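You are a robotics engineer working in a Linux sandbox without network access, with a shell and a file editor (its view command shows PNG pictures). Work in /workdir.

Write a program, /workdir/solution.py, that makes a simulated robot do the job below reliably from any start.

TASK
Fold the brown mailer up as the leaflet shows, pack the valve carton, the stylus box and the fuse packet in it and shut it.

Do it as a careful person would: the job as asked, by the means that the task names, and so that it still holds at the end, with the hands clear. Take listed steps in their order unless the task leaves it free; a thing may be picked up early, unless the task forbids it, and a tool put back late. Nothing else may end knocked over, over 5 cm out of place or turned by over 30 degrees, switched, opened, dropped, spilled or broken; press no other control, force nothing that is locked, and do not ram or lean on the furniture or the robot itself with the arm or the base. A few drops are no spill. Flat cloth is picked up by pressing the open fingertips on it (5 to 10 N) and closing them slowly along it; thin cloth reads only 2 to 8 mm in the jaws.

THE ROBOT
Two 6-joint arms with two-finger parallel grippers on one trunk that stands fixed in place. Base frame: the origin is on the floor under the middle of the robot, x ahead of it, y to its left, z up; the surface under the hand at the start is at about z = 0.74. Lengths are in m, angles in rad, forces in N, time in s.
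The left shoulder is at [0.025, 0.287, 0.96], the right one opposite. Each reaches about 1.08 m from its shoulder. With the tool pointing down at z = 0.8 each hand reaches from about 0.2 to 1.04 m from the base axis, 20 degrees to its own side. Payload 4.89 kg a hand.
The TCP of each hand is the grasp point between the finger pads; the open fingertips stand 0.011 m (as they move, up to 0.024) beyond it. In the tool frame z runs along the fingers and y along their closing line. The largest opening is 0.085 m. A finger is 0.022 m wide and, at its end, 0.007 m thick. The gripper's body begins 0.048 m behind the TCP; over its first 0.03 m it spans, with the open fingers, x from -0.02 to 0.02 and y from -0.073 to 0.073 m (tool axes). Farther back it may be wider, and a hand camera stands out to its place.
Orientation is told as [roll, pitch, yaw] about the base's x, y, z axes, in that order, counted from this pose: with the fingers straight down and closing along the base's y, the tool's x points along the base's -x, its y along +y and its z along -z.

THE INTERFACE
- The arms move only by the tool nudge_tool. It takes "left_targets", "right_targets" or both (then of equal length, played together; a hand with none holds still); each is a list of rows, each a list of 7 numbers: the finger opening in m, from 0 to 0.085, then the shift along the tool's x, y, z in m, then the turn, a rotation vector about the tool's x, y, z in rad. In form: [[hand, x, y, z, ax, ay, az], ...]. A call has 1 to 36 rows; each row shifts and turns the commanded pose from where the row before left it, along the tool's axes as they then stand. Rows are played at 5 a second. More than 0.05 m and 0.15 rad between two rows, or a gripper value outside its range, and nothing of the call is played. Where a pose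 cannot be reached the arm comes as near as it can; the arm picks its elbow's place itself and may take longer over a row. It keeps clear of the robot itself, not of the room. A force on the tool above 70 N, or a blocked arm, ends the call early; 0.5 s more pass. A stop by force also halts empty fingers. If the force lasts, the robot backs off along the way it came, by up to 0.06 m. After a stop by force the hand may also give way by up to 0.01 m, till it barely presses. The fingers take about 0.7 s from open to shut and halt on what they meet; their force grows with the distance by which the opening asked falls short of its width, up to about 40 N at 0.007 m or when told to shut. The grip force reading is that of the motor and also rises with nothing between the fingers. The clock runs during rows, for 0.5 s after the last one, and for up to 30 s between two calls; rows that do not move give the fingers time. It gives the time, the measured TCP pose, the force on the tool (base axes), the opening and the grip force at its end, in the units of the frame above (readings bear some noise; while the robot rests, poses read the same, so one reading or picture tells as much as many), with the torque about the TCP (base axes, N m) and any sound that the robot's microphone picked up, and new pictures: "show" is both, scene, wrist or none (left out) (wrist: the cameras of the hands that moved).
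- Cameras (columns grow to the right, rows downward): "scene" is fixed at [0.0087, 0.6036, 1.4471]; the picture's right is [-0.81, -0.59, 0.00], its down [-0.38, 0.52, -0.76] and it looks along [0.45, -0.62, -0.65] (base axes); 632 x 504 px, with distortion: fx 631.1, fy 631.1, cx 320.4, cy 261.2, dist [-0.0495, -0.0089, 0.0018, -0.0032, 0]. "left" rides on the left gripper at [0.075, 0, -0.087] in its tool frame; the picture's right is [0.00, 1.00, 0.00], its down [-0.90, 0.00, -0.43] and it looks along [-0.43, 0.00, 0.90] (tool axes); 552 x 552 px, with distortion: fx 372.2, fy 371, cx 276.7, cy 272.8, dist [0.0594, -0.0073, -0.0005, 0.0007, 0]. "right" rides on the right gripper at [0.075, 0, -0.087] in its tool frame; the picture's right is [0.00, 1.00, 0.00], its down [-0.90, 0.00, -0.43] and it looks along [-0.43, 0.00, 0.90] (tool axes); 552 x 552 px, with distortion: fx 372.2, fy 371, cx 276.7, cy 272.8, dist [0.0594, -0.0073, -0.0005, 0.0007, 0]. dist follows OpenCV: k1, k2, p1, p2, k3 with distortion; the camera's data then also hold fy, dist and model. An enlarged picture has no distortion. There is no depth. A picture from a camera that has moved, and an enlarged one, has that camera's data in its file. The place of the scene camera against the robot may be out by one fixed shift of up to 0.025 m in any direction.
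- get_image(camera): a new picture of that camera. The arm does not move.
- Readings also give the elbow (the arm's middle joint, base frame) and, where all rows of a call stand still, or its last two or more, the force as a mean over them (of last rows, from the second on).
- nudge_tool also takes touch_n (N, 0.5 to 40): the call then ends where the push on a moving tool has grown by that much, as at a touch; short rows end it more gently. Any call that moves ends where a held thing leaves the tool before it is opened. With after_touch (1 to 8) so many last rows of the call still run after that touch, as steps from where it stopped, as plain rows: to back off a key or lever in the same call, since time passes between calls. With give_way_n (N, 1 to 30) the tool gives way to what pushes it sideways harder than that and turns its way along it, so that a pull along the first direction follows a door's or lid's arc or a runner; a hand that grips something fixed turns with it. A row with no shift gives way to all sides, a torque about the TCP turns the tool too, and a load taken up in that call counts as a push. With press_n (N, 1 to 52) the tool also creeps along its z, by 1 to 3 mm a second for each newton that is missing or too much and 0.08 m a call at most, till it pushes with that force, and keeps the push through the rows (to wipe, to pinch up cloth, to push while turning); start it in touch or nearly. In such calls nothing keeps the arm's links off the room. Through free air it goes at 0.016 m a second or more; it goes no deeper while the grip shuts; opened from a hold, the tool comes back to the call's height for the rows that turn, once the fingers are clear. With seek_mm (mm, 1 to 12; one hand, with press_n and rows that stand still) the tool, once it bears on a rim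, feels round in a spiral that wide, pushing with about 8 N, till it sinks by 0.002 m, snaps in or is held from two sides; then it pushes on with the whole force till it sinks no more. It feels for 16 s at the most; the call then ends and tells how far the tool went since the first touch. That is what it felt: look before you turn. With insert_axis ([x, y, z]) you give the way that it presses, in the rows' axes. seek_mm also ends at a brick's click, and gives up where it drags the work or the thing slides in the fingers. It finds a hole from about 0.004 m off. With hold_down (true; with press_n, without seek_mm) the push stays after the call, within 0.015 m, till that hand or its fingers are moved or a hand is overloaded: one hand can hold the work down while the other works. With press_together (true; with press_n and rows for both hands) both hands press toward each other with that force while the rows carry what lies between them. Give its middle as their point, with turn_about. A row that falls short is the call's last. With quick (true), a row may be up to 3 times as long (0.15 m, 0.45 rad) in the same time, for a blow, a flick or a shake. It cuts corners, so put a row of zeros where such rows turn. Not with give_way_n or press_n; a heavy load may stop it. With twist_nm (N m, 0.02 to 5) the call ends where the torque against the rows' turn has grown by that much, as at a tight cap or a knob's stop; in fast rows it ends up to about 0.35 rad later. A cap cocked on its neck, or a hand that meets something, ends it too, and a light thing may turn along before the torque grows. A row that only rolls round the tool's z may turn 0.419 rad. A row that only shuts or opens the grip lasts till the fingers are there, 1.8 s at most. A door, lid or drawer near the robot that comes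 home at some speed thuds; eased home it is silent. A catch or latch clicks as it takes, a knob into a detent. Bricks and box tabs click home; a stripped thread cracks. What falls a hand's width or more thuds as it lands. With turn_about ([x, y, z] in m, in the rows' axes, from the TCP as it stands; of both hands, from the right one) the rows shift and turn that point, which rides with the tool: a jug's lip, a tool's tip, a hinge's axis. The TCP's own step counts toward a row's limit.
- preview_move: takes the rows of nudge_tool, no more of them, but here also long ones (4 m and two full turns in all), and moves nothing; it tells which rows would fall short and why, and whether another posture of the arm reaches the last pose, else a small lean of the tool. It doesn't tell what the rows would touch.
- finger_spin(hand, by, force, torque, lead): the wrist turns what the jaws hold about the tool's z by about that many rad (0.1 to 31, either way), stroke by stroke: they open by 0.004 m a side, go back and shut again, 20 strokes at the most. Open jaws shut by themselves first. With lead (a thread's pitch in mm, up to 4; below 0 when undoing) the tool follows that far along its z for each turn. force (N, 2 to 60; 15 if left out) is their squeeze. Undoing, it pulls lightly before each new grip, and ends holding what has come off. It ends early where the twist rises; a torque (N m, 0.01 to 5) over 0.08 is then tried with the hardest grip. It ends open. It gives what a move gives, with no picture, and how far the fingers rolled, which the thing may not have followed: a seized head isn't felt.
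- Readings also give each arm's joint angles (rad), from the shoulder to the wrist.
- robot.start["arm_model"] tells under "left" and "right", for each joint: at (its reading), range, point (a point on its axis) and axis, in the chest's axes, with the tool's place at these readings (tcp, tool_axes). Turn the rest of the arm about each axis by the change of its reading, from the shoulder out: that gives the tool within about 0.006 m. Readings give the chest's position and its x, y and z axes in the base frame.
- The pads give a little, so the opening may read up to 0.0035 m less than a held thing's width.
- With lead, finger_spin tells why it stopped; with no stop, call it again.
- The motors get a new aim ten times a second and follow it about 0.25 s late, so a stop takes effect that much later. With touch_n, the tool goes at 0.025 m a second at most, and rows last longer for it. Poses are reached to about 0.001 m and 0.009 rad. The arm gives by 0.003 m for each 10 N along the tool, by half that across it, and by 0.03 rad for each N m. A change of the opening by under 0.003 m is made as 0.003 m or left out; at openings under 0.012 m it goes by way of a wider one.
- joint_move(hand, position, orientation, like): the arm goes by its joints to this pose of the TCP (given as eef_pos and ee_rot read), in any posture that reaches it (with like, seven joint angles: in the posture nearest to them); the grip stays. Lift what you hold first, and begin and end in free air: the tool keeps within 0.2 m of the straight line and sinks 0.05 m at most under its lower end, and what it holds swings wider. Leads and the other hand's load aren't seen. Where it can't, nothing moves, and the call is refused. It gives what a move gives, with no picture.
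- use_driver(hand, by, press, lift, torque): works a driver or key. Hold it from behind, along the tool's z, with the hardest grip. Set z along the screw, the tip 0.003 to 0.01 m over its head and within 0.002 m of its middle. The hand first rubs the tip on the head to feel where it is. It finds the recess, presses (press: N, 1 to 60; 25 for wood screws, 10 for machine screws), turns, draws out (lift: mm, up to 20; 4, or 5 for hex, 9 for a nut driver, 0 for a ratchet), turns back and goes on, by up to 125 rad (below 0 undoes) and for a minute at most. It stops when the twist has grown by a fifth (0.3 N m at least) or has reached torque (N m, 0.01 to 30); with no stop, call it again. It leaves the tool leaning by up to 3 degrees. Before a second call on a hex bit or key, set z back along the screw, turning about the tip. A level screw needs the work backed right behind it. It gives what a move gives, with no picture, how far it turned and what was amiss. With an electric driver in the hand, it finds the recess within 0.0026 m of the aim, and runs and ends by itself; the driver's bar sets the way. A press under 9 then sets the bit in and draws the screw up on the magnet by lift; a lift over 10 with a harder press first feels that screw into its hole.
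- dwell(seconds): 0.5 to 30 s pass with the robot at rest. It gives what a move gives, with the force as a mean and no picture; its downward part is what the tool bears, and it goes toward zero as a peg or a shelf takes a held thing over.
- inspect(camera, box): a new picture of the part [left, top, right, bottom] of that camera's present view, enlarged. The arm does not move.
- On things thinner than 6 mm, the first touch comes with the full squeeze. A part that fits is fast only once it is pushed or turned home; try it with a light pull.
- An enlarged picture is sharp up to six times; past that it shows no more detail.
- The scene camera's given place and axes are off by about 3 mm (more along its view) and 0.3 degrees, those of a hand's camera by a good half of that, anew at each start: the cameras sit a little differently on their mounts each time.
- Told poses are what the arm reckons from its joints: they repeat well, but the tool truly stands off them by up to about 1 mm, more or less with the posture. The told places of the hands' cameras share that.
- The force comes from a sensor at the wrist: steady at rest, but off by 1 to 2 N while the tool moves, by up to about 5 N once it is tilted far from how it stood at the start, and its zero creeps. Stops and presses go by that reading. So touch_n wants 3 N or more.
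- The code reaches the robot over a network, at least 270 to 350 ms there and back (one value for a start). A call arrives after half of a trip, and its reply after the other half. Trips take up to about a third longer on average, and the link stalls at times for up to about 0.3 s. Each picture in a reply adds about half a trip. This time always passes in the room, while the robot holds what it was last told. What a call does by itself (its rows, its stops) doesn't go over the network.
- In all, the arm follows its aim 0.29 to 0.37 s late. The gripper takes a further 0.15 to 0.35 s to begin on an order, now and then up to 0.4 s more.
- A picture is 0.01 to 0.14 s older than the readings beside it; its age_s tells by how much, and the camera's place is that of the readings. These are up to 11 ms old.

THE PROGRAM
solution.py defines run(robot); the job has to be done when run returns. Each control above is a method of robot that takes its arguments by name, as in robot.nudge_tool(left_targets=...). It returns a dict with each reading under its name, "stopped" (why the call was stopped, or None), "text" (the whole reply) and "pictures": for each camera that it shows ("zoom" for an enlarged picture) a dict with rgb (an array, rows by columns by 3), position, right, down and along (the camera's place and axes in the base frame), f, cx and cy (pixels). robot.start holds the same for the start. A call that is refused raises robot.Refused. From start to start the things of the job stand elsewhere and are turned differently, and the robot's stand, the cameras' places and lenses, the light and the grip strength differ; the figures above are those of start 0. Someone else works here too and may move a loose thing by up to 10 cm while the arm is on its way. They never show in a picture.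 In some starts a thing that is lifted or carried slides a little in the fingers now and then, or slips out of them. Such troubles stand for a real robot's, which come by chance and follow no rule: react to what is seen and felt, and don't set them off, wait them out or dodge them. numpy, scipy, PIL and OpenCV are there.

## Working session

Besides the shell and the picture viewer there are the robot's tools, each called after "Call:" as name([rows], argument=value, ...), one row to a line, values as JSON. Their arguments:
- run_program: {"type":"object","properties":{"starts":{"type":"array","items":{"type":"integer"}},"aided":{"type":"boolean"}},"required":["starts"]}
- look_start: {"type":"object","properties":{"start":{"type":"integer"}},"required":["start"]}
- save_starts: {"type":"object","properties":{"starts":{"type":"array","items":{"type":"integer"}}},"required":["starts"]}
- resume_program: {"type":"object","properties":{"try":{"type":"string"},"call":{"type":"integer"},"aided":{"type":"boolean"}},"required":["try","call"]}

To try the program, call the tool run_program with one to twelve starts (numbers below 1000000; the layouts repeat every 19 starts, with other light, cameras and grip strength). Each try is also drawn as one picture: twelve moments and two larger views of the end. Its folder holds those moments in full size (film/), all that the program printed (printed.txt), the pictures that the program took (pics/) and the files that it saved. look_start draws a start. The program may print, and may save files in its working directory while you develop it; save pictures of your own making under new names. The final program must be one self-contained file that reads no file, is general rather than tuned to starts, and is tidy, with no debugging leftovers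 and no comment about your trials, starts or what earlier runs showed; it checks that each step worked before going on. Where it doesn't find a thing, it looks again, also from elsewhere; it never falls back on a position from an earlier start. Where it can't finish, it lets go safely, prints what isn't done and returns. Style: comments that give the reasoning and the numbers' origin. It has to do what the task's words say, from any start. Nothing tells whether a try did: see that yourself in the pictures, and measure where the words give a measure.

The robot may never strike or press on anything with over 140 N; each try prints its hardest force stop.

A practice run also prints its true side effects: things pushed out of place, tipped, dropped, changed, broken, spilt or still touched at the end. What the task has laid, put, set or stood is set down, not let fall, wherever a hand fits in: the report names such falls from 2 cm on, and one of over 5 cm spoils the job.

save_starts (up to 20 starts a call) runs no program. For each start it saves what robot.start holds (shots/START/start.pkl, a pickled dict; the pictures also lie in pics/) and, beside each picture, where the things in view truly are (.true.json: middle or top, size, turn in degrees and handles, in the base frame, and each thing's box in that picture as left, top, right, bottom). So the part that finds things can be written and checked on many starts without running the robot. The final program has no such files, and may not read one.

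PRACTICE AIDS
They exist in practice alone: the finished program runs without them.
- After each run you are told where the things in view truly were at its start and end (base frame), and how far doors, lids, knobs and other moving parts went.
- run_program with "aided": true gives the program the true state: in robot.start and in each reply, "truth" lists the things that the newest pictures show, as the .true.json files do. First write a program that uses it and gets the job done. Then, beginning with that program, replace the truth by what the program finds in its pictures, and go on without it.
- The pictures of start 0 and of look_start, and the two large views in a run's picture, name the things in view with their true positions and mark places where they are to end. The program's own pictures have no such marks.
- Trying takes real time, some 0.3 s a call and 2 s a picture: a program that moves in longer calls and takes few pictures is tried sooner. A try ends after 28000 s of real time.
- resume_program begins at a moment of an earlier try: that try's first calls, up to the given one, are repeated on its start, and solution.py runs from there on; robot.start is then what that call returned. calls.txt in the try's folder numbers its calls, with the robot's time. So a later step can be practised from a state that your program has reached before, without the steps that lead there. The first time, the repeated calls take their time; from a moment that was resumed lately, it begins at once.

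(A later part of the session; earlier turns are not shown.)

Call:
run_program(starts=[1001,1002,1003,1004,1005,1006,1007,1008,1009,1010])

```text
start 1001: the program ran to its end; ended at 1220 s after 344 calls; force stops 0; side effects: none; picture: runs/064_start1001/film.png
truly, at the start (base frame, m): brown mailer middle [0.471, -0.025, 0.741], turned -106.0 degrees; valve carton middle [0.604, 0.297, 0.752], turned -168.0 degrees; brown mailer inside top [0.475, -0.026, 0.743], turned -106.0 degrees; stylus box middle [0.697, -0.204, 0.749], turned 142.0 degrees; fuse packet middle [0.508, -0.308, 0.748], turned 38.0 degrees; brown mailer left inner wall middle [0.52, 0.15, 0.741], turned to -0.0 degrees (shut 90.0, open 0.0); brown mailer left back ear middle [0.576, 0.057, 0.741], turned to 0.0 degrees (shut 90.0, open 0.0); brown mailer left lid wing middle [0.652, 0.026, 0.741], turned to 0.0 degrees (shut 90.0, open 0.0); brown mailer left wall top middle [0.512, 0.119, 0.741], turned to -0.0 degrees (shut 90.0, open 0.0); brown mailer left outer wall middle [0.503, 0.088, 0.741], turned to -0.0 degrees (shut 90.0, open 0.0); brown mailer right lid wing middle [0.599, -0.163, 0.741], turned to 0.0 degrees (shut 90.0, open 0.0); brown mailer left front ear middle [0.424, 0.1, 0.741], turned to -0.0 degrees (shut 90.0, open 0.0); brown mailer lid middle [0.625, -0.068, 0.741], turned to -0.0 degrees (shut 90.0, open 0.0); brown mailer right back ear middle [0.518, -0.15, 0.741], turned to 0.0 degrees (shut 90.0, open 0.0); brown mailer back wall middle [0.549, -0.047, 0.741], turned to -0.0 degrees (shut 90.0, open 0.0); brown mailer tuck flap middle [0.697, -0.088, 0.741], turned to -0.0 degrees (shut 90.0, open 0.0)
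truly, at the end (base frame, m): brown mailer middle [0.502, 0.0, 0.741], turned -90.0 degrees; brown mailer left wall top middle [0.501, 0.086, 0.799], turned to 93.2 degrees (shut 90.0, open 0.0); brown mailer right wall top middle [0.503, -0.085, 0.799], turned to 93.0 degrees (shut 90.0, open 0.0); brown mailer left outer wall middle [0.501, 0.089, 0.771], turned to 89.5 degrees (shut 90.0, open 0.0); brown mailer left lid wing middle [0.502, 0.077, 0.776], turned to 92.1 degrees (shut 90.0, open 0.0); brown mailer left inner wall middle [0.501, 0.082, 0.771], turned to 86.1 degrees (shut 90.0, open 0.0); brown mailer right outer wall middle [0.503, -0.088, 0.771], turned to 89.5 degrees (shut 90.0, open 0.0); brown mailer right lid wing middle [0.504, -0.076, 0.776], turned to 92.0 degrees (shut 90.0, open 0.0); brown mailer right inner wall middle [0.503, -0.081, 0.771], turned to 86.3 degrees (shut 90.0, open 0.0); brown mailer lid middle [0.502, 0.0, 0.797], turned to 91.4 degrees (shut 90.0, open 0.0); brown mailer front wall middle [0.45, 0.0, 0.77], turned to 89.2 degrees (shut 90.0, open 0.0); brown mailer back wall middle [0.553, 0.001, 0.771], turned to 91.2 degrees (shut 90.0, open 0.0)
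truly, parts that move: brown mailer left inner wall turns from 90 (shut) to 0 (open) degrees: -0 at the start, -0 to 109.3 on the way, 86.1 at the end; brown mailer left back ear turns from 90 (shut) to 0 (open) degrees: 0 at the start, -27.9 to 162.3 on the way, 89.5 at the end; brown mailer left lid wing turns from 90 (shut) to 0 (open) degrees: 0 at the start, -1.5 to 172 on the way, 92.1 at the end; brown mailer left wall top turns from 90 (shut) to 0 (open) degrees: -0 at the start, -1.2 to 98.3 on the way, 93.2 at the end; brown mailer left outer wall turns from 90 (shut) to 0 (open) degrees: -0 at the start, -0.1 to 90.5 on the way, 89.5 at the end; brown mailer right lid wing turns from 90 (shut) to 0 (open) degrees: 0 at the start, 0 to 172 on the way, 92 at the end; brown mailer left front ear turns from 90 (shut) to 0 (open) degrees: -0 at the start, -24.1 to 160.1 on the way, 89.4 at the end; brown mailer lid turns from 90 (shut) to 0 (open) degrees: -0 at the start, -9.4 to 91.4 on the way, 91.4 at the end
The mailer is folded, packed and shut.

start 1002: the program ran to its end; ended at 1427 s after 418 calls; force stops 3, the hardest at 70 N; side effects: none; picture: runs/064_start1002/film.png
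truly, at the start (base frame, m): brown mailer middle [0.417, -0.084, 0.741], turned -115.0 degrees; valve carton middle [0.636, 0.332, 0.752], turned 72.0 degrees; brown mailer inside top [0.421, -0.086, 0.743], turned -115.0 degrees; stylus box middle [0.504, -0.334, 0.749], turned -114.0 degrees; fuse packet middle [0.578, -0.347, 0.748], turned -54.0 degrees; brown mailer left inner wall middle [0.494, 0.08, 0.741], turned to -0.0 degrees (shut 90.0, open 0.0); brown mailer left wall top middle [0.48, 0.052, 0.741], turned to -0.0 degrees (shut 90.0, open 0.0); brown mailer left outer wall middle [0.467, 0.023, 0.741], turned to -0.0 degrees (shut 90.0, open 0.0); brown mailer left back ear middle [0.534, -0.02, 0.741], turned to 0.0 degrees (shut 90.0, open 0.0); brown mailer left front ear middle [0.391, 0.047, 0.741], turned to -0.0 degrees (shut 90.0, open 0.0); brown mailer right lid wing middle [0.521, -0.24, 0.741], turned to 0.0 degrees (shut 90.0, open 0.0); brown mailer left lid wing middle [0.603, -0.062, 0.741], turned to 0.0 degrees (shut 90.0, open 0.0); brown mailer right back ear middle [0.444, -0.215, 0.741], turned to 0.0 degrees (shut 90.0, open 0.0); brown mailer tuck flap middle [0.63, -0.183, 0.741], turned to -0.0 degrees (shut 90.0, open 0.0); brown mailer lid middle [0.562, -0.151, 0.741], turned to -0.0 degrees (shut 90.0, open 0.0); brown mailer back wall middle [0.49, -0.118, 0.741], turned to -0.0 degrees (shut 90.0, open 0.0)
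truly, at the end (base frame, m): brown mailer middle [0.496, 0.001, 0.741], turned -85.0 degrees; brown mailer left wall top middle [0.489, 0.086, 0.799], turned to 93.5 degrees (shut 90.0, open 0.0); brown mailer right wall top middle [0.504, -0.084, 0.799], turned to 94.2 degrees (shut 90.0, open 0.0); brown mailer left outer wall middle [0.488, 0.089, 0.771], turned to 89.5 degrees (shut 90.0, open 0.0); brown mailer left lid wing middle [0.49, 0.077, 0.776], turned to 92.1 degrees (shut 90.0, open 0.0); brown mailer left inner wall middle [0.489, 0.082, 0.771], turned to 85.8 degrees (shut 90.0, open 0.0); brown mailer right outer wall middle [0.504, -0.087, 0.771], turned to 89.5 degrees (shut 90.0, open 0.0); brown mailer right lid wing middle [0.504, -0.075, 0.776], turned to 91.9 degrees (shut 90.0, open 0.0); brown mailer right inner wall middle [0.503, -0.08, 0.771], turned to 85.1 degrees (shut 90.0, open 0.0); brown mailer lid middle [0.497, 0.001, 0.797], turned to 91.4 degrees (shut 90.0, open 0.0); brown mailer front wall middle [0.444, -0.004, 0.77], turned to 89.2 degrees (shut 90.0, open 0.0); brown mailer tuck flap middle [0.447, -0.003, 0.769], turned to 88.2 degrees (shut 90.0, open 0.0); brown mailer back wall middle [0.547, 0.005, 0.771], turned to 91.2 degrees (shut 90.0, open 0.0)
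truly, parts that move: brown mailer left inner wall turns from 90 (shut) to 0 (open) degrees: -0 at the start, -0 to 104.5 on the way, 85.8 at the end; brown mailer left wall top turns from 90 (shut) to 0 (open) degrees: -0 at the start, -1.1 to 98.4 on the way, 93.5 at the end; brown mailer left outer wall turns from 90 (shut) to 0 (open) degrees: -0 at the start, -0.1 to 90.5 on the way, 89.5 at the end; brown mailer left back ear turns from 90 (shut) to 0 (open) degrees: 0 at the start, -27.8 to 163.2 on the way, 89.5 at the end; brown mailer left front ear turns from 90 (shut) to 0 (open) degrees: -0 at the start, -23.9 to 162.2 on the way, 89.4 at the end; brown mailer right lid wing turns from 90 (shut) to 0 (open) degrees: 0 at the start, 0 to 172 on the way, 91.9 at the end; brown mailer left lid wing turns from 90 (shut) to 0 (open) degrees: 0 at the start, -1.4 to 172 on the way, 92.1 at the end; brown mailer right back ear turns from 90 (shut) to 0 (open) degrees: 0 at the start, -27.8 to 161.9 on the way, 89.5 at the end
The mailer is folded, packed and shut.

start 1003: the program ran to its end; ended at 1273 s after 364 calls; force stops 0; side effects: none; picture: runs/064_start1003/film.png
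truly, at the start (base frame, m): brown mailer middle [0.319, 0.042, 0.741], turned -105.0 degrees; valve carton middle [0.48, 0.341, 0.752], turned -127.0 degrees; brown mailer inside top [0.323, 0.041, 0.743], turned -105.0 degrees; stylus box middle [0.558, -0.199, 0.749], turned 36.0 degrees; fuse packet middle [0.359, -0.194, 0.748], turned 159.0 degrees; brown mailer left lid wing middle [0.499, 0.096, 0.741], turned to 0.0 degrees (shut 90.0, open 0.0); brown mailer left back ear middle [0.423, 0.125, 0.741], turned to 0.0 degrees (shut 90.0, open 0.0); brown mailer left inner wall middle [0.366, 0.217, 0.741], turned to -0.0 degrees (shut 90.0, open 0.0); brown mailer left wall top middle [0.358, 0.187, 0.741], turned to -0.0 degrees (shut 90.0, open 0.0); mailer leaflet middle [0.774, -0.069, 0.873], turned -93.0 degrees; brown mailer left outer wall middle [0.349, 0.156, 0.741], turned to -0.0 degrees (shut 90.0, open 0.0); brown mailer lid middle [0.473, 0.001, 0.741], turned to -0.0 degrees (shut 90.0, open 0.0); brown mailer back wall middle [0.397, 0.021, 0.741], turned to -0.0 degrees (shut 90.0, open 0.0); brown mailer tuck flap middle [0.546, -0.019, 0.741], turned to -0.0 degrees (shut 90.0, open 0.0); brown mailer left front ear middle [0.27, 0.166, 0.741], turned to -0.0 degrees (shut 90.0, open 0.0)
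truly, at the end (base frame, m): brown mailer middle [0.474, 0.003, 0.741], turned -88.0 degrees; brown mailer left wall top middle [0.471, 0.088, 0.799], turned to 93.7 degrees (shut 90.0, open 0.0); brown mailer right wall top middle [0.476, -0.082, 0.799], turned to 94.2 degrees (shut 90.0, open 0.0); brown mailer left outer wall middle [0.471, 0.091, 0.771], turned to 89.5 degrees (shut 90.0, open 0.0); brown mailer left lid wing middle [0.473, 0.079, 0.776], turned to 91.9 degrees (shut 90.0, open 0.0); brown mailer right outer wall middle [0.476, -0.086, 0.771], turned to 89.5 degrees (shut 90.0, open 0.0); brown mailer right lid wing middle [0.477, -0.073, 0.776], turned to 92.5 degrees (shut 90.0, open 0.0); brown mailer right inner wall middle [0.476, -0.078, 0.771], turned to 85.1 degrees (shut 90.0, open 0.0); brown mailer lid middle [0.474, 0.003, 0.797], turned to 91.4 degrees (shut 90.0, open 0.0); brown mailer front wall middle [0.422, 0.001, 0.77], turned to 89.2 degrees (shut 90.0, open 0.0); brown mailer back wall middle [0.525, 0.004, 0.771], turned to 91.2 degrees (shut 90.0, open 0.0)
truly, parts that move: brown mailer left lid wing turns from 90 (shut) to 0 (open) degrees: 0 at the start, -1.4 to 172 on the way, 91.9 at the end; brown mailer left back ear turns from 90 (shut) to 0 (open) degrees: 0 at the start, -27.8 to 164.9 on the way, 89.5 at the end; brown mailer left inner wall turns from 90 (shut) to 0 (open) degrees: -0 at the start, -0 to 99.9 on the way, 85.6 at the end; brown mailer left wall top turns from 90 (shut) to 0 (open) degrees: -0 at the start, -1.1 to 98.3 on the way, 93.7 at the end; brown mailer left outer wall turns from 90 (shut) to 0 (open) degrees: -0 at the start, -0.3 to 90.5 on the way, 89.5 at the end; brown mailer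 lid turns from 90 (shut) to 0 (open) degrees: -0 at the start, -10.5 to 91.4 on the way, 91.4 at the end; brown mailer back wall turns from 90 (shut) to 0 (open) degrees: -0 at the start, -0.1 to 148.1 on the way, 91.2 at the end; brown mailer tuck flap turns from 90 (shut) to 0 (open) degrees: -0 at the start, -2.6 to 110.8 on the way, 88.2 at the end
The mailer is folded, packed and shut.

start 1004: the program ran to its end; ended at 1215 s after 345 calls; force stops 0; side effects: none; picture: runs/064_start1004/film.png
truly, at the start (base frame, m): brown mailer middle [0.492, -0.049, 0.741], turned -97.0 degrees; valve carton middle [0.576, 0.289, 0.752], turned 174.0 degrees; brown mailer inside top [0.496, -0.05, 0.743], turned -97.0 degrees; stylus box middle [0.785, -0.185, 0.749], turned -177.0 degrees; fuse packet middle [0.621, -0.353, 0.748], turned 12.0 degrees; brown mailer right lid wing middle [0.639, -0.165, 0.741], turned to 0.0 degrees (shut 90.0, open 0.0); brown mailer right back ear middle [0.558, -0.165, 0.741], turned to 0.0 degrees (shut 90.0, open 0.0); brown mailer right inner wall middle [0.471, -0.23, 0.741], turned to -0.0 degrees (shut 90.0, open 0.0); brown mailer left inner wall middle [0.512, 0.131, 0.741], turned to -0.0 degrees (shut 90.0, open 0.0); brown mailer left back ear middle [0.582, 0.048, 0.741], turned to 0.0 degrees (shut 90.0, open 0.0); brown mailer left wall top middle [0.509, 0.099, 0.741], turned to -0.0 degrees (shut 90.0, open 0.0); brown mailer right wall top middle [0.475, -0.198, 0.741], turned to -0.0 degrees (shut 90.0, open 0.0); brown mailer left lid wing middle [0.662, 0.03, 0.741], turned to 0.0 degrees (shut 90.0, open 0.0); brown mailer left outer wall middle [0.505, 0.067, 0.741], turned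 to -0.0 degrees (shut 90.0, open 0.0); brown mailer tuck flap middle [0.725, -0.076, 0.741], turned to -0.0 degrees (shut 90.0, open 0.0); brown mailer right outer wall middle [0.478, -0.166, 0.741], turned to -0.0 degrees (shut 90.0, open 0.0)
truly, at the end (base frame, m): brown mailer left wall top middle [0.554, 0.089, 0.799], turned to 93.7 degrees (shut 90.0, open 0.0); brown mailer right wall top middle [0.561, -0.081, 0.799], turned to 93.4 degrees (shut 90.0, open 0.0); brown mailer left outer wall middle [0.554, 0.092, 0.771], turned to 89.5 degrees (shut 90.0, open 0.0); brown mailer left lid wing middle [0.555, 0.08, 0.776], turned to 92.0 degrees (shut 90.0, open 0.0); brown mailer right outer wall middle [0.561, -0.085, 0.771], turned to 89.5 degrees (shut 90.0, open 0.0); brown mailer right lid wing middle [0.562, -0.072, 0.776], turned to 92.0 degrees (shut 90.0, open 0.0); brown mailer right inner wall middle [0.561, -0.078, 0.771], turned to 85.8 degrees (shut 90.0, open 0.0); brown mailer lid middle [0.558, 0.004, 0.797], turned to 91.4 degrees (shut 90.0, open 0.0); brown mailer front wall middle [0.505, 0.002, 0.77], turned to 89.2 degrees (shut 90.0, open 0.0); brown mailer back wall middle [0.608, 0.006, 0.771], turned to 91.1 degrees (shut 90.0, open 0.0)
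truly, parts that move: brown mailer right lid wing turns from 90 (shut) to 0 (open) degrees: 0 at the start, 0 to 172 on the way, 92 at the end; brown mailer right back ear turns from 90 (shut) to 0 (open) degrees: 0 at the start, -27.8 to 159.3 on the way, 89.5 at the end; brown mailer right inner wall turns from 90 (shut) to 0 (open) degrees: -0 at the start, -0 to 109.3 on the way, 85.8 at the end; brown mailer left inner wall turns from 90 (shut) to 0 (open) degrees: -0 at the start, -0 to 109 on the way, 85.6 at the end; brown mailer left back ear turns from 90 (shut) to 0 (open) degrees: 0 at the start, -27.8 to 161.8 on the way, 89.5 at the end; brown mailer left wall top turns from 90 (shut) to 0 (open) degrees: -0 at the start, -1.2 to 98.3 on the way, 93.7 at the end; brown mailer right wall top turns from 90 (shut) to 0 (open) degrees: -0 at the start, -0 to 98.4 on the way, 93.4 at the end; brown mailer left lid wing turns from 90 (shut) to 0 (open) degrees: 0 at the start, -1.5 to 172 on the way, 92 at the end
The mailer is folded, packed and shut.

start 1005: the program ran to its end; ended at 1202 s after 337 calls; force stops 0; side effects: none; picture: runs/064_start1005/film.png
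truly, at the start (base frame, m): brown mailer middle [0.468, -0.125, 0.741], turned -96.0 degrees; valve carton middle [0.57, 0.135, 0.752], turned -40.0 degrees; brown mailer inside top [0.472, -0.125, 0.743], turned -96.0 degrees; stylus box middle [0.582, -0.343, 0.749], turned -31.0 degrees; fuse packet middle [0.438, -0.414, 0.748], turned -152.0 degrees; brown mailer right inner wall middle [0.449, -0.305, 0.741], turned to -0.0 degrees (shut 90.0, open 0.0); brown mailer left back ear middle [0.559, -0.027, 0.741], turned to 0.0 degrees (shut 90.0, open 0.0); brown mailer left inner wall middle [0.488, 0.055, 0.741], turned to -0.0 degrees (shut 90.0, open 0.0); brown mailer left wall top middle [0.485, 0.024, 0.741], turned to -0.0 degrees (shut 90.0, open 0.0); brown mailer left outer wall middle [0.481, -0.008, 0.741], turned to -0.0 degrees (shut 90.0, open 0.0); brown mailer right wall top middle [0.452, -0.274, 0.741], turned to -0.0 degrees (shut 90.0, open 0.0); brown mailer left lid wing middle [0.638, -0.045, 0.741], turned to 0.0 degrees (shut 90.0, open 0.0); brown mailer right outer wall middle [0.456, -0.242, 0.741], turned to -0.0 degrees (shut 90.0, open 0.0); brown mailer right back ear middle [0.535, -0.24, 0.741], turned to 0.0 degrees (shut 90.0, open 0.0); brown mailer left front ear middle [0.401, -0.009, 0.741], turned to -0.0 degrees (shut 90.0, open 0.0); brown mailer back wall middle [0.548, -0.134, 0.741], turned to -0.0 degrees (shut 90.0, open 0.0)
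truly, at the end (base frame, m): brown mailer left wall top middle [0.467, 0.081, 0.799], turned to 92.6 degrees (shut 90.0, open 0.0); brown mailer right wall top middle [0.467, -0.089, 0.799], turned to 91.5 degrees (shut 90.0, open 0.0); brown mailer left outer wall middle [0.467, 0.085, 0.771], turned to 89.5 degrees (shut 90.0, open 0.0); brown mailer left lid wing middle [0.468, 0.072, 0.776], turned to 91.9 degrees (shut 90.0, open 0.0); brown mailer right outer wall middle [0.467, -0.093, 0.771], turned to 89.5 degrees (shut 90.0, open 0.0); brown mailer right lid wing middle [0.468, -0.08, 0.776], turned to 91.7 degrees (shut 90.0, open 0.0); brown mailer right inner wall middle [0.467, -0.085, 0.771], turned to 87.8 degrees (shut 90.0, open 0.0); brown mailer lid middle [0.467, -0.004, 0.797], turned to 91.4 degrees (shut 90.0, open 0.0); brown mailer front wall middle [0.415, -0.004, 0.77], turned to 89.2 degrees (shut 90.0, open 0.0); brown mailer back wall middle [0.518, -0.004, 0.771], turned to 91.2 degrees (shut 90.0, open 0.0)
truly, parts that move: brown mailer right inner wall turns from 90 (shut) to 0 (open) degrees: -0 at the start, -0.1 to 110.3 on the way, 87.8 at the end; brown mailer left back ear turns from 90 (shut) to 0 (open) degrees: 0 at the start, -36.8 to 164 on the way, 89.5 at the end; brown mailer left inner wall turns from 90 (shut) to 0 (open) degrees: -0 at the start, -0 to 110.5 on the way, 86.7 at the end; brown mailer left wall top turns from 90 (shut) to 0 (open) degrees: -0 at the start, -1.2 to 98.3 on the way, 92.6 at the end; brown mailer left outer wall turns from 90 (shut) to 0 (open) degrees: -0 at the start, -0.1 to 90.5 on the way, 89.5 at the end; brown mailer right wall top turns from 90 (shut) to 0 (open) degrees: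 -0 at the start, -0 to 98.3 on the way, 91.5 at the end; brown mailer left lid wing turns from 90 (shut) to 0 (open) degrees: 0 at the start, -1.5 to 172 on the way, 91.9 at the end; brown mailer right outer wall turns from 90 (shut) to 0 (open) degrees: -0 at the start, -0 to 90.4 on the way, 89.5 at the end
The mailer is folded, packed and shut.

start 1006: the program ran to its end; ended at 1228 s after 344 calls; force stops 0; side effects: none; picture: runs/064_start1006/film.png
truly, at the start (base frame, m): brown mailer middle [0.431, 0.066, 0.741], turned -114.0 degrees; valve carton middle [0.673, 0.254, 0.752], turned -73.0 degrees; brown mailer inside top [0.435, 0.065, 0.743], turned -114.0 degrees; stylus box middle [0.602, -0.309, 0.749], turned -167.0 degrees; fuse packet middle [0.697, -0.118, 0.748], turned -77.0 degrees; brown mailer right lid wing middle [0.537, -0.089, 0.741], turned to 0.0 degrees (shut 90.0, open 0.0); brown mailer right back ear middle [0.459, -0.064, 0.741], turned to 0.0 degrees (shut 90.0, open 0.0); brown mailer left back ear middle [0.547, 0.132, 0.741], turned to 0.0 degrees (shut 90.0, open 0.0); brown mailer left lid wing middle [0.617, 0.09, 0.741], turned to 0.0 degrees (shut 90.0, open 0.0); brown mailer left inner wall middle [0.506, 0.232, 0.741], turned to -0.0 degrees (shut 90.0, open 0.0); brown mailer lid middle [0.577, 0.001, 0.741], turned to -0.0 degrees (shut 90.0, open 0.0); brown mailer tuck flap middle [0.645, -0.03, 0.741], turned to -0.0 degrees (shut 90.0, open 0.0); brown mailer left wall top middle [0.493, 0.203, 0.741], turned to -0.0 degrees (shut 90.0, open 0.0); brown mailer right inner wall middle [0.357, -0.099, 0.741], turned to -0.0 degrees (shut 90.0, open 0.0); brown mailer right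 wall top middle [0.37, -0.07, 0.741], turned to -0.0 degrees (shut 90.0, open 0.0); brown mailer left outer wall middle [0.48, 0.173, 0.741], turned to -0.0 degrees (shut 90.0, open 0.0)
truly, at the end (base frame, m): brown mailer left wall top middle [0.509, 0.088, 0.799], turned to 91.3 degrees (shut 90.0, open 0.0); brown mailer right wall top middle [0.501, -0.082, 0.799], turned to 93.2 degrees (shut 90.0, open 0.0); brown mailer left outer wall middle [0.509, 0.091, 0.771], turned to 89.5 degrees (shut 90.0, open 0.0); brown mailer left lid wing middle [0.509, 0.079, 0.776], turned to 91.9 degrees (shut 90.0, open 0.0); brown mailer right outer wall middle [0.501, -0.086, 0.771], turned to 89.5 degrees (shut 90.0, open 0.0); brown mailer right lid wing middle [0.503, -0.074, 0.776], turned to 91.3 degrees (shut 90.0, open 0.0); brown mailer right inner wall middle [0.501, -0.079, 0.771], turned to 86.1 degrees (shut 90.0, open 0.0); brown mailer lid middle [0.505, 0.003, 0.797], turned to 91.5 degrees (shut 90.0, open 0.0); brown mailer front wall middle [0.453, 0.005, 0.77], turned to 89.3 degrees (shut 90.0, open 0.0); brown mailer back wall middle [0.556, 0.001, 0.771], turned to 91.1 degrees (shut 90.0, open 0.0)
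truly, parts that move: brown mailer right lid wing turns from 90 (shut) to 0 (open) degrees: 0 at the start, 0 to 172 on the way, 91.3 at the end; brown mailer right back ear turns from 90 (shut) to 0 (open) degrees: 0 at the start, -27.9 to 160.2 on the way, 89.5 at the end; brown mailer left back ear turns from 90 (shut) to 0 (open) degrees: 0 at the start, -27.9 to 160.5 on the way, 89.5 at the end; brown mailer left lid wing turns from 90 (shut) to 0 (open) degrees: 0 at the start, -1.5 to 172 on the way, 91.9 at the end; brown mailer left inner wall turns from 90 (shut) to 0 (open) degrees: -0 at the start, -0 to 106.6 on the way, 88 at the end; brown mailer lid turns from 90 (shut) to 0 (open) degrees: -0 at the start, -8.8 to 91.5 on the way, 91.5 at the end; brown mailer tuck flap turns from 90 (shut) to 0 (open) degrees: -0 at the start, -2.3 to 109.2 on the way, 88 at the end; brown mailer left wall top turns from 90 (shut) to 0 (open) degrees: -0 at the start, -1.2 to 98.3 on the way, 91.3 at the end
The mailer is folded, packed and shut.

start 1007: the program ran to its end; ended at 1256 s after 367 calls; force stops 0; side effects: none; picture: runs/064_start1007/film.png
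truly, at the start (base frame, m): brown mailer middle [0.408, -0.083, 0.741], turned -67.0 degrees; valve carton middle [0.557, 0.308, 0.752], turned 30.0 degrees; brown mailer inside top [0.412, -0.082, 0.743], turned -67.0 degrees; stylus box middle [0.651, -0.359, 0.749], turned 80.0 degrees; fuse packet middle [0.344, -0.342, 0.748], turned -169.0 degrees; brown mailer left lid wing middle [0.518, 0.069, 0.741], turned to 0.0 degrees (shut 90.0, open 0.0); brown mailer lid middle [0.555, -0.022, 0.741], turned to -0.0 degrees (shut 90.0, open 0.0); brown mailer tuck flap middle [0.625, 0.007, 0.741], turned to -0.0 degrees (shut 90.0, open 0.0); brown mailer left back ear middle [0.44, 0.046, 0.741], turned to 0.0 degrees (shut 90.0, open 0.0); brown mailer right inner wall middle [0.478, -0.251, 0.741], turned to -0.0 degrees (shut 90.0, open 0.0); brown mailer back wall middle [0.482, -0.052, 0.741], turned to -0.0 degrees (shut 90.0, open 0.0); brown mailer right lid wing middle [0.593, -0.112, 0.741], turned to 0.0 degrees (shut 90.0, open 0.0); brown mailer right wall top middle [0.466, -0.222, 0.741], turned to -0.0 degrees (shut 90.0, open 0.0); brown mailer left outer wall middle [0.363, 0.025, 0.741], turned to -0.0 degrees (shut 90.0, open 0.0); brown mailer left wall top middle [0.35, 0.055, 0.741], turned to -0.0 degrees (shut 90.0, open 0.0); brown mailer left inner wall middle [0.338, 0.084, 0.741], turned to -0.0 degrees (shut 90.0, open 0.0)
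truly, at the end (base frame, m): brown mailer middle [0.476, 0.002, 0.741], turned -86.0 degrees; brown mailer left wall top middle [0.471, 0.088, 0.799], turned to 92.5 degrees (shut 90.0, open 0.0); brown mailer right wall top middle [0.481, -0.083, 0.799], turned to 93.2 degrees (shut 90.0, open 0.0); brown mailer left outer wall middle [0.471, 0.091, 0.771], turned to 89.5 degrees (shut 90.0, open 0.0); brown mailer left lid wing middle [0.473, 0.079, 0.776], turned to 91.5 degrees (shut 90.0, open 0.0); brown mailer left inner wall middle [0.471, 0.084, 0.771], turned to 86.8 degrees (shut 90.0, open 0.0); brown mailer right outer wall middle [0.482, -0.086, 0.771], turned to 89.5 degrees (shut 90.0, open 0.0); brown mailer right lid wing middle [0.482, -0.074, 0.776], turned to 92.1 degrees (shut 90.0, open 0.0); brown mailer right inner wall middle [0.481, -0.079, 0.771], turned to 86.0 degrees (shut 90.0, open 0.0); brown mailer lid middle [0.477, 0.002, 0.797], turned to 91.4 degrees (shut 90.0, open 0.0); brown mailer front wall middle [0.424, -0.001, 0.77], turned to 89.2 degrees (shut 90.0, open 0.0); brown mailer back wall middle [0.527, 0.006, 0.771], turned to 91.2 degrees (shut 90.0, open 0.0)
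truly, parts that move: brown mailer left lid wing turns from 90 (shut) to 0 (open) degrees: 0 at the start, -1.5 to 172 on the way, 91.5 at the end; brown mailer lid turns from 90 (shut) to 0 (open) degrees: -0 at the start, -9.8 to 91.4 on the way, 91.4 at the end; brown mailer tuck flap turns from 90 (shut) to 0 (open) degrees: -0 at the start, -3.2 to 108 on the way, 88.2 at the end; brown mailer left back ear turns from 90 (shut) to 0 (open) degrees: 0 at the start, -28.8 to 162.8 on the way, 89.5 at the end; brown mailer right inner wall turns from 90 (shut) to 0 (open) degrees: -0 at the start, -0 to 104.4 on the way, 86 at the end; brown mailer back wall turns from 90 (shut) to 0 (open) degrees: -0 at the start, -0 to 148.4 on the way, 91.2 at the end; brown mailer right lid wing turns from 90 (shut) to 0 (open) degrees: 0 at the start, 0 to 172 on the way, 92.1 at the end; brown mailer right wall top turns from 90 (shut) to 0 (open) degrees: -0 at the start, -0 to 98.4 on the way, 93.2 at the end
The mailer is folded, packed and shut.

start 1008: the program ran to its end; ended at 1308 s after 361 calls; force stops 0; side effects: none; picture: runs/064_start1008/film.png
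truly, at the start (base frame, m): brown mailer middle [0.532, -0.033, 0.741], turned 54.0 degrees; valve carton middle [0.517, 0.278, 0.752], turned -11.0 degrees; brown mailer inside top [0.528, -0.03, 0.743], turned 54.0 degrees; stylus box middle [0.543, -0.277, 0.749], turned -18.0 degrees; fuse packet middle [0.673, -0.17, 0.748], turned 22.0 degrees; brown mailer right inner wall middle [0.638, 0.114, 0.741], turned to -0.0 degrees (shut 90.0, open 0.0); brown mailer right wall top middle [0.619, 0.089, 0.741], turned to -0.0 degrees (shut 90.0, open 0.0); brown mailer left front ear middle [0.533, -0.166, 0.741], turned to -0.0 degrees (shut 90.0, open 0.0); brown mailer left inner wall middle [0.425, -0.18, 0.741], turned to -0.0 degrees (shut 90.0, open 0.0); brown mailer right back ear middle [0.531, 0.101, 0.741], turned to 0.0 degrees (shut 90.0, open 0.0); brown mailer right outer wall middle [0.601, 0.062, 0.741], turned to -0.0 degrees (shut 90.0, open 0.0); brown mailer left wall top middle [0.444, -0.154, 0.741], turned to -0.0 degrees (shut 90.0, open 0.0); brown mailer left outer wall middle [0.463, -0.128, 0.741], turned to -0.0 degrees (shut 90.0, open 0.0); brown mailer right lid wing middle [0.46, 0.14, 0.741], turned to 0.0 degrees (shut 90.0, open 0.0); brown mailer right front ear middle [0.659, 0.008, 0.741], turned to -0.0 degrees (shut 90.0, open 0.0); brown mailer front wall middle [0.596, -0.08, 0.741], turned to 0.0 degrees (shut 90.0, open 0.0)
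truly, at the end (base frame, m): brown mailer middle [0.487, 0.001, 0.741], turned -87.0 degrees; brown mailer left wall top middle [0.483, 0.087, 0.799], turned to 93.8 degrees (shut 90.0, open 0.0); brown mailer right wall top middle [0.491, -0.084, 0.799], turned to 92.8 degrees (shut 90.0, open 0.0); brown mailer left outer wall middle [0.483, 0.09, 0.771], turned to 89.5 degrees (shut 90.0, open 0.0); brown mailer left lid wing middle [0.485, 0.078, 0.776], turned to 92.2 degrees (shut 90.0, open 0.0); brown mailer left inner wall middle [0.484, 0.083, 0.771], turned to 85.5 degrees (shut 90.0, open 0.0); brown mailer right outer wall middle [0.492, -0.087, 0.771], turned to 89.5 degrees (shut 90.0, open 0.0); brown mailer right lid wing middle [0.492, -0.075, 0.776], turned to 91.7 degrees (shut 90.0, open 0.0); brown mailer right inner wall middle [0.491, -0.08, 0.771], turned to 86.5 degrees (shut 90.0, open 0.0); brown mailer lid middle [0.488, 0.002, 0.797], turned to 91.4 degrees (shut 90.0, open 0.0); brown mailer front wall middle [0.436, -0.001, 0.77], turned to 89.2 degrees (shut 90.0, open 0.0); brown mailer tuck flap middle [0.439, -0.001, 0.77], turned to 88.2 degrees (shut 90.0, open 0.0); brown mailer back wall middle [0.538, 0.004, 0.771], turned to 91.2 degrees (shut 90.0, open 0.0)
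truly, parts that move: brown mailer right inner wall turns from 90 (shut) to 0 (open) degrees: -0 at the start, -0 to 102.4 on the way, 86.5 at the end; brown mailer right wall top turns from 90 (shut) to 0 (open) degrees: -0 at the start, -0 to 98.5 on the way, 92.8 at the end; brown mailer left front ear turns from 90 (shut) to 0 (open) degrees: -0 at the start, -24.4 to 160.2 on the way, 89.4 at the end; brown mailer left inner wall turns from 90 (shut) to 0 (open) degrees: -0 at the start, -0 to 99.7 on the way, 85.5 at the end; brown mailer right back ear turns from 90 (shut) to 0 (open) degrees: 0 at the start, -28.7 to 161.5 on the way, 89.5 at the end; brown mailer right outer wall turns from 90 (shut) to 0 (open) degrees: -0 at the start, -0 to 90.5 on the way, 89.5 at the end; brown mailer left wall top turns from 90 (shut) to 0 (open) degrees: -0 at the start, -1.2 to 98.3 on the way, 93.8 at the end; brown mailer left outer wall turns from 90 (shut) to 0 (open) degrees: -0 at the start, -0.3 to 90.5 on the way, 89.5 at the end
The mailer is folded, packed and shut.

start 1009: the program ran to its end; ended at 1229 s after 349 calls; force stops 0; side effects: none; picture: runs/064_start1009/film.png
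truly, at the start (base frame, m): brown mailer middle [0.479, -0.013, 0.741], turned -82.0 degrees; valve carton middle [0.555, 0.313, 0.752], turned 87.0 degrees; brown mailer inside top [0.483, -0.012, 0.743], turned -82.0 degrees; brown mailer left inner wall middle [0.453, 0.166, 0.741], turned to -0.0 degrees (shut 90.0, open 0.0); brown mailer left wall top middle [0.457, 0.135, 0.741], turned to -0.0 degrees (shut 90.0, open 0.0); brown mailer left back ear middle [0.542, 0.105, 0.741], turned to 0.0 degrees (shut 90.0, open 0.0); brown mailer left outer wall middle [0.462, 0.103, 0.741], turned to -0.0 degrees (shut 90.0, open 0.0); brown mailer left lid wing middle [0.623, 0.108, 0.741], turned to 0.0 degrees (shut 90.0, open 0.0); brown mailer left front ear middle [0.385, 0.082, 0.741], turned to -0.0 degrees (shut 90.0, open 0.0); brown mailer back wall middle [0.559, -0.001, 0.741], turned to -0.0 degrees (shut 90.0, open 0.0); brown mailer lid middle [0.637, 0.011, 0.741], turned to -0.0 degrees (shut 90.0, open 0.0); brown mailer front wall middle [0.4, -0.025, 0.741], turned to 0.0 degrees (shut 90.0, open 0.0); brown mailer tuck flap middle [0.711, 0.022, 0.741], turned to -0.0 degrees (shut 90.0, open 0.0); mailer leaflet middle [0.87, 0.112, 0.873], turned -100.0 degrees; brown mailer right inner wall middle [0.506, -0.192, 0.741], turned to -0.0 degrees (shut 90.0, open 0.0); brown mailer right back ear middle [0.573, -0.107, 0.741], turned to 0.0 degrees (shut 90.0, open 0.0)
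truly, at the end (base frame, m): brown mailer middle [0.477, -0.004, 0.741], turned -86.0 degrees; brown mailer left wall top middle [0.471, 0.081, 0.799], turned to 93.2 degrees (shut 90.0, open 0.0); brown mailer right wall top middle [0.483, -0.089, 0.799], turned to 93.3 degrees (shut 90.0, open 0.0); brown mailer left outer wall middle [0.47, 0.084, 0.771], turned to 89.5 degrees (shut 90.0, open 0.0); brown mailer left lid wing middle [0.472, 0.072, 0.776], turned to 91.5 degrees (shut 90.0, open 0.0); brown mailer right outer wall middle [0.483, -0.092, 0.771], turned to 89.5 degrees (shut 90.0, open 0.0); brown mailer right lid wing middle [0.483, -0.08, 0.776], turned to 91.9 degrees (shut 90.0, open 0.0); brown mailer right inner wall middle [0.482, -0.085, 0.771], turned to 86.0 degrees (shut 90.0, open 0.0); brown mailer lid middle [0.477, -0.004, 0.797], turned to 91.4 degrees (shut 90.0, open 0.0); brown mailer front wall middle [0.425, -0.008, 0.77], turned to 89.2 degrees (shut 90.0, open 0.0); brown mailer back wall middle [0.527, -0.001, 0.771], turned to 91.2 degrees (shut 90.0, open 0.0)
truly, parts that move: brown mailer left inner wall turns from 90 (shut) to 0 (open) degrees: -0 at the start, -0 to 103.1 on the way, 86.1 at the end; brown mailer left wall top turns from 90 (shut) to 0 (open) degrees: -0 at the start, -1.2 to 98.3 on the way, 93.2 at the end; brown mailer left back ear turns from 90 (shut) to 0 (open) degrees: 0 at the start, -27.8 to 159.2 on the way, 89.5 at the end; brown mailer left outer wall turns from 90 (shut) to 0 (open) degrees: -0 at the start, -0.2 to 90.5 on the way, 89.5 at the end; brown mailer left lid wing turns from 90 (shut) to 0 (open) degrees: 0 at the start, -1.5 to 172 on the way, 91.5 at the end; brown mailer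 left front ear turns from 90 (shut) to 0 (open) degrees: -0 at the start, -23.1 to 164.2 on the way, 89.4 at the end; brown mailer back wall turns from 90 (shut) to 0 (open) degrees: -0 at the start, -0 to 148.2 on the way, 91.2 at the end; brown mailer lid turns from 90 (shut) to 0 (open) degrees: -0 at the start, -9.3 to 91.4 on the way, 91.4 at the end
The mailer is folded, packed and shut.

start 1010: the program ran to its end; ended at 1227 s after 345 calls; force stops 0; side effects: none; picture: runs/064_start1010/film.png
truly, at the start (base frame, m): brown mailer middle [0.466, 0.004, 0.741], turned -76.0 degrees; valve carton middle [0.548, 0.248, 0.752], turned -52.0 degrees; brown mailer inside top [0.47, 0.005, 0.743], turned -76.0 degrees; stylus box middle [0.685, -0.328, 0.749], turned 125.0 degrees; fuse packet middle [0.509, -0.31, 0.748], turned -66.0 degrees; brown mailer left lid wing middle [0.598, 0.137, 0.741], turned to 0.0 degrees (shut 90.0, open 0.0); brown mailer lid middle [0.621, 0.041, 0.741], turned to -0.0 degrees (shut 90.0, open 0.0); brown mailer left back ear middle [0.518, 0.127, 0.741], turned to 0.0 degrees (shut 90.0, open 0.0); brown mailer back wall middle [0.545, 0.023, 0.741], turned to -0.0 degrees (shut 90.0, open 0.0); brown mailer tuck flap middle [0.694, 0.059, 0.741], turned to -0.0 degrees (shut 90.0, open 0.0); brown mailer left outer wall middle [0.438, 0.118, 0.741], turned to -0.0 degrees (shut 90.0, open 0.0); mailer leaflet middle [0.835, 0.014, 0.873], turned -85.0 degrees; brown mailer left wall top middle [0.431, 0.149, 0.741], turned to -0.0 degrees (shut 90.0, open 0.0); brown mailer right lid wing middle [0.645, -0.054, 0.741], turned to 0.0 degrees (shut 90.0, open 0.0); brown mailer left inner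 wall middle [0.423, 0.18, 0.741], turned to -0.0 degrees (shut 90.0, open 0.0); brown mailer right back ear middle [0.568, -0.082, 0.741], turned to 0.0 degrees (shut 90.0, open 0.0)
truly, at the end (base frame, m): brown mailer middle [0.464, 0.0, 0.741], turned -86.0 degrees; brown mailer left wall top middle [0.458, 0.085, 0.799], turned to 93.2 degrees (shut 90.0, open 0.0); brown mailer right wall top middle [0.471, -0.085, 0.799], turned to 92.2 degrees (shut 90.0, open 0.0); brown mailer left outer wall middle [0.457, 0.088, 0.771], turned to 89.5 degrees (shut 90.0, open 0.0); brown mailer left lid wing middle [0.459, 0.076, 0.776], turned to 92.0 degrees (shut 90.0, open 0.0); brown mailer right outer wall middle [0.471, -0.088, 0.771], turned to 89.5 degrees (shut 90.0, open 0.0); brown mailer right lid wing middle [0.471, -0.076, 0.776], turned to 92.3 degrees (shut 90.0, open 0.0); brown mailer right inner wall middle [0.471, -0.081, 0.771], turned to 87.1 degrees (shut 90.0, open 0.0); brown mailer lid middle [0.465, 0.0, 0.797], turned to 91.4 degrees (shut 90.0, open 0.0); brown mailer back wall middle [0.515, 0.004, 0.771], turned to 91.2 degrees (shut 90.0, open 0.0); brown mailer front wall middle [0.412, -0.004, 0.77], turned to 89.2 degrees (shut 90.0, open 0.0)
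truly, parts that move: brown mailer left lid wing turns from 90 (shut) to 0 (open) degrees: 0 at the start, -1.5 to 172 on the way, 92 at the end; brown mailer lid turns from 90 (shut) to 0 (open) degrees: -0 at the start, -9.7 to 91.4 on the way, 91.4 at the end; brown mailer left back ear turns from 90 (shut) to 0 (open) degrees: 0 at the start, -27.8 to 162.4 on the way, 89.5 at the end; brown mailer back wall turns from 90 (shut) to 0 (open) degrees: -0 at the start, -0 to 147.9 on the way, 91.2 at the end; brown mailer tuck flap turns from 90 (shut) to 0 (open) degrees: -0 at the start, -1.5 to 109.6 on the way, 88.2 at the end; brown mailer left outer wall turns from 90 (shut) to 0 (open) degrees: -0 at the start, -0.1 to 90.5 on the way, 89.5 at the end; brown mailer left wall top turns from 90 (shut) to 0 (open) degrees: -0 at the start, -1.2 to 98.4 on the way, 93.2 at the end; brown mailer right lid wing turns from 90 (shut) to 0 (open) degrees: 0 at the start, 0 to 172 on the way, 92.3 at the end
The mailer is folded, packed and shut.
```

```bash
cd /workdir; cmp solution.py cand_a.py && echo same; ls runs | tail -20; ls runs/064_start1001; ls runs/064_start1001/pics | head -100; cat dev/yel.py
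```

```text
same
062_start81
062_start84
063_start81
063_start85
063_start86
063_start87
063_start89
063_start90
063_start91
063_start93
064_start1001
064_start1002
064_start1003
064_start1004
064_start1005
064_start1006
064_start1007
064_start1008
064_start1009
064_start1010
calls.txt
film
film.png
pics
printed.txt
solution.py
000_left.json
000_left.png
000_right.json
000_right.png
000_scene.json
000_scene.png
002_left.json
002_left.png
002_right.json
002_right.png
003_left.json
003_left.png
003_right.json
003_right.png
007_right.json
007_right.png
008_right.json
008_right.png
010_right.json
010_right.png
011_right.json
011_right.png
013_right.json
013_right.png
014_right.json
014_right.png
017_left.json
017_left.png
019_left.json
019_left.png
020_left.json
020_left.png
022_left.json
022_left.png
023_left.json
023_left.png
025_left.json
025_left.png
029_right.json
029_right.png
030_right.json
030_right.png
044_left.json
044_left.png
046_left.json
046_left.png
059_right.json
059_right.png
060_right.json
060_right.png
072_right.json
072_right.png
082_right.json
082_right.png
083_right.json
083_right.png
086_right.json
086_right.png
091_right.json
091_right.png
099_right.json
099_right.png
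104_right.json
104_right.png
107_right.json
107_right.png
112_right.json
112_right.png
117_right.json
117_right.png
127_right.json
127_right.png
130_right.json
130_right.png
133_right.json
133_right.png
137_right.json
137_right.png
147_right.json
147_right.png
152_right.json
152_right.png
154_right.json
154_right.png
159_right.json
159_right.png
168_right.json
168_right.png
171_right.json
171_right.png
173_right.json
173_right.png
179_right.json
179_right.png
184_right.json
184_right.png
190_right.json
190_right.png
193_left.json
193_left.png
import glob,json,os
tiles=[]
for d in sorted(glob.glob('runs/06[23]_start*')+glob.glob('runs/05[79]_start*')):
    run=d[5:]
    try: L=load(run); log=open(d+'/log.txt').read()
    except Exception: continue
    ms=list(re.finditer(r'\[(\d+)\]   packed valve.*array\(\[ *(\S+), *(\S+),',log))
    if not ms: continue
    m=ms[-1]; n=int(m[1]); c=np.array([float(m[2]),float(m[3])]); F=Frame(*[e for e in L if e['n']<=n][-1]['fit'][0])
    P=F.gaze((0,0,15),-90,(0,13),300); eye=P.p+P.R@[75,0,-87]
    fs=[f[:-5] for f in sorted(glob.glob(d+'/pics/*.json')) if np.linalg.norm(np.array(json.load(open(f))['position'])*1000-eye)<12]
    if not fs: continue
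    f=([f for f in fs if 'left' in f] or fs)[-1]
    pic=json.load(open(f+'.json')); pic['rgb']=cv2.imread(f+'.png')[...,::-1]
    v=View(pic,'left')
    r,g,b=np.log(np.moveaxis(v.rgb+4,-1,0)); y=np.where((r-g>-0.02)&(r>np.log(45)),g-b-1.2*(r-g),-1)
    px=np.argwhere(y>-2); q=F.inv(v.ground(px[:,::-1].astype(float),TABLE+T+24))[:,:2].reshape(552,552,2)
    top=(np.abs(q-c)<(9,32)).all(-1); rest=(np.abs(q)<(79,50)).all(-1)&~(np.abs(q-c)<(18,44)).all(-1)
    print(run[4:],f[-5:],'valve',np.round(np.percentile(y[top],[10,50,80]),2),'rest',np.round(np.percentile(y[rest],[50,90,98]),2),np.round(np.median(v.rgb[top],0)))
    if run in('057_start49','063_start86','063_start89','063_start81'): tiles.append(cv2.resize(pic['rgb'][60:260,170:390,::-1],None,fx=1.5,fy=1.5))
if tiles: cv2.imwrite('/tmp/b.png',np.hstack(tiles))
```

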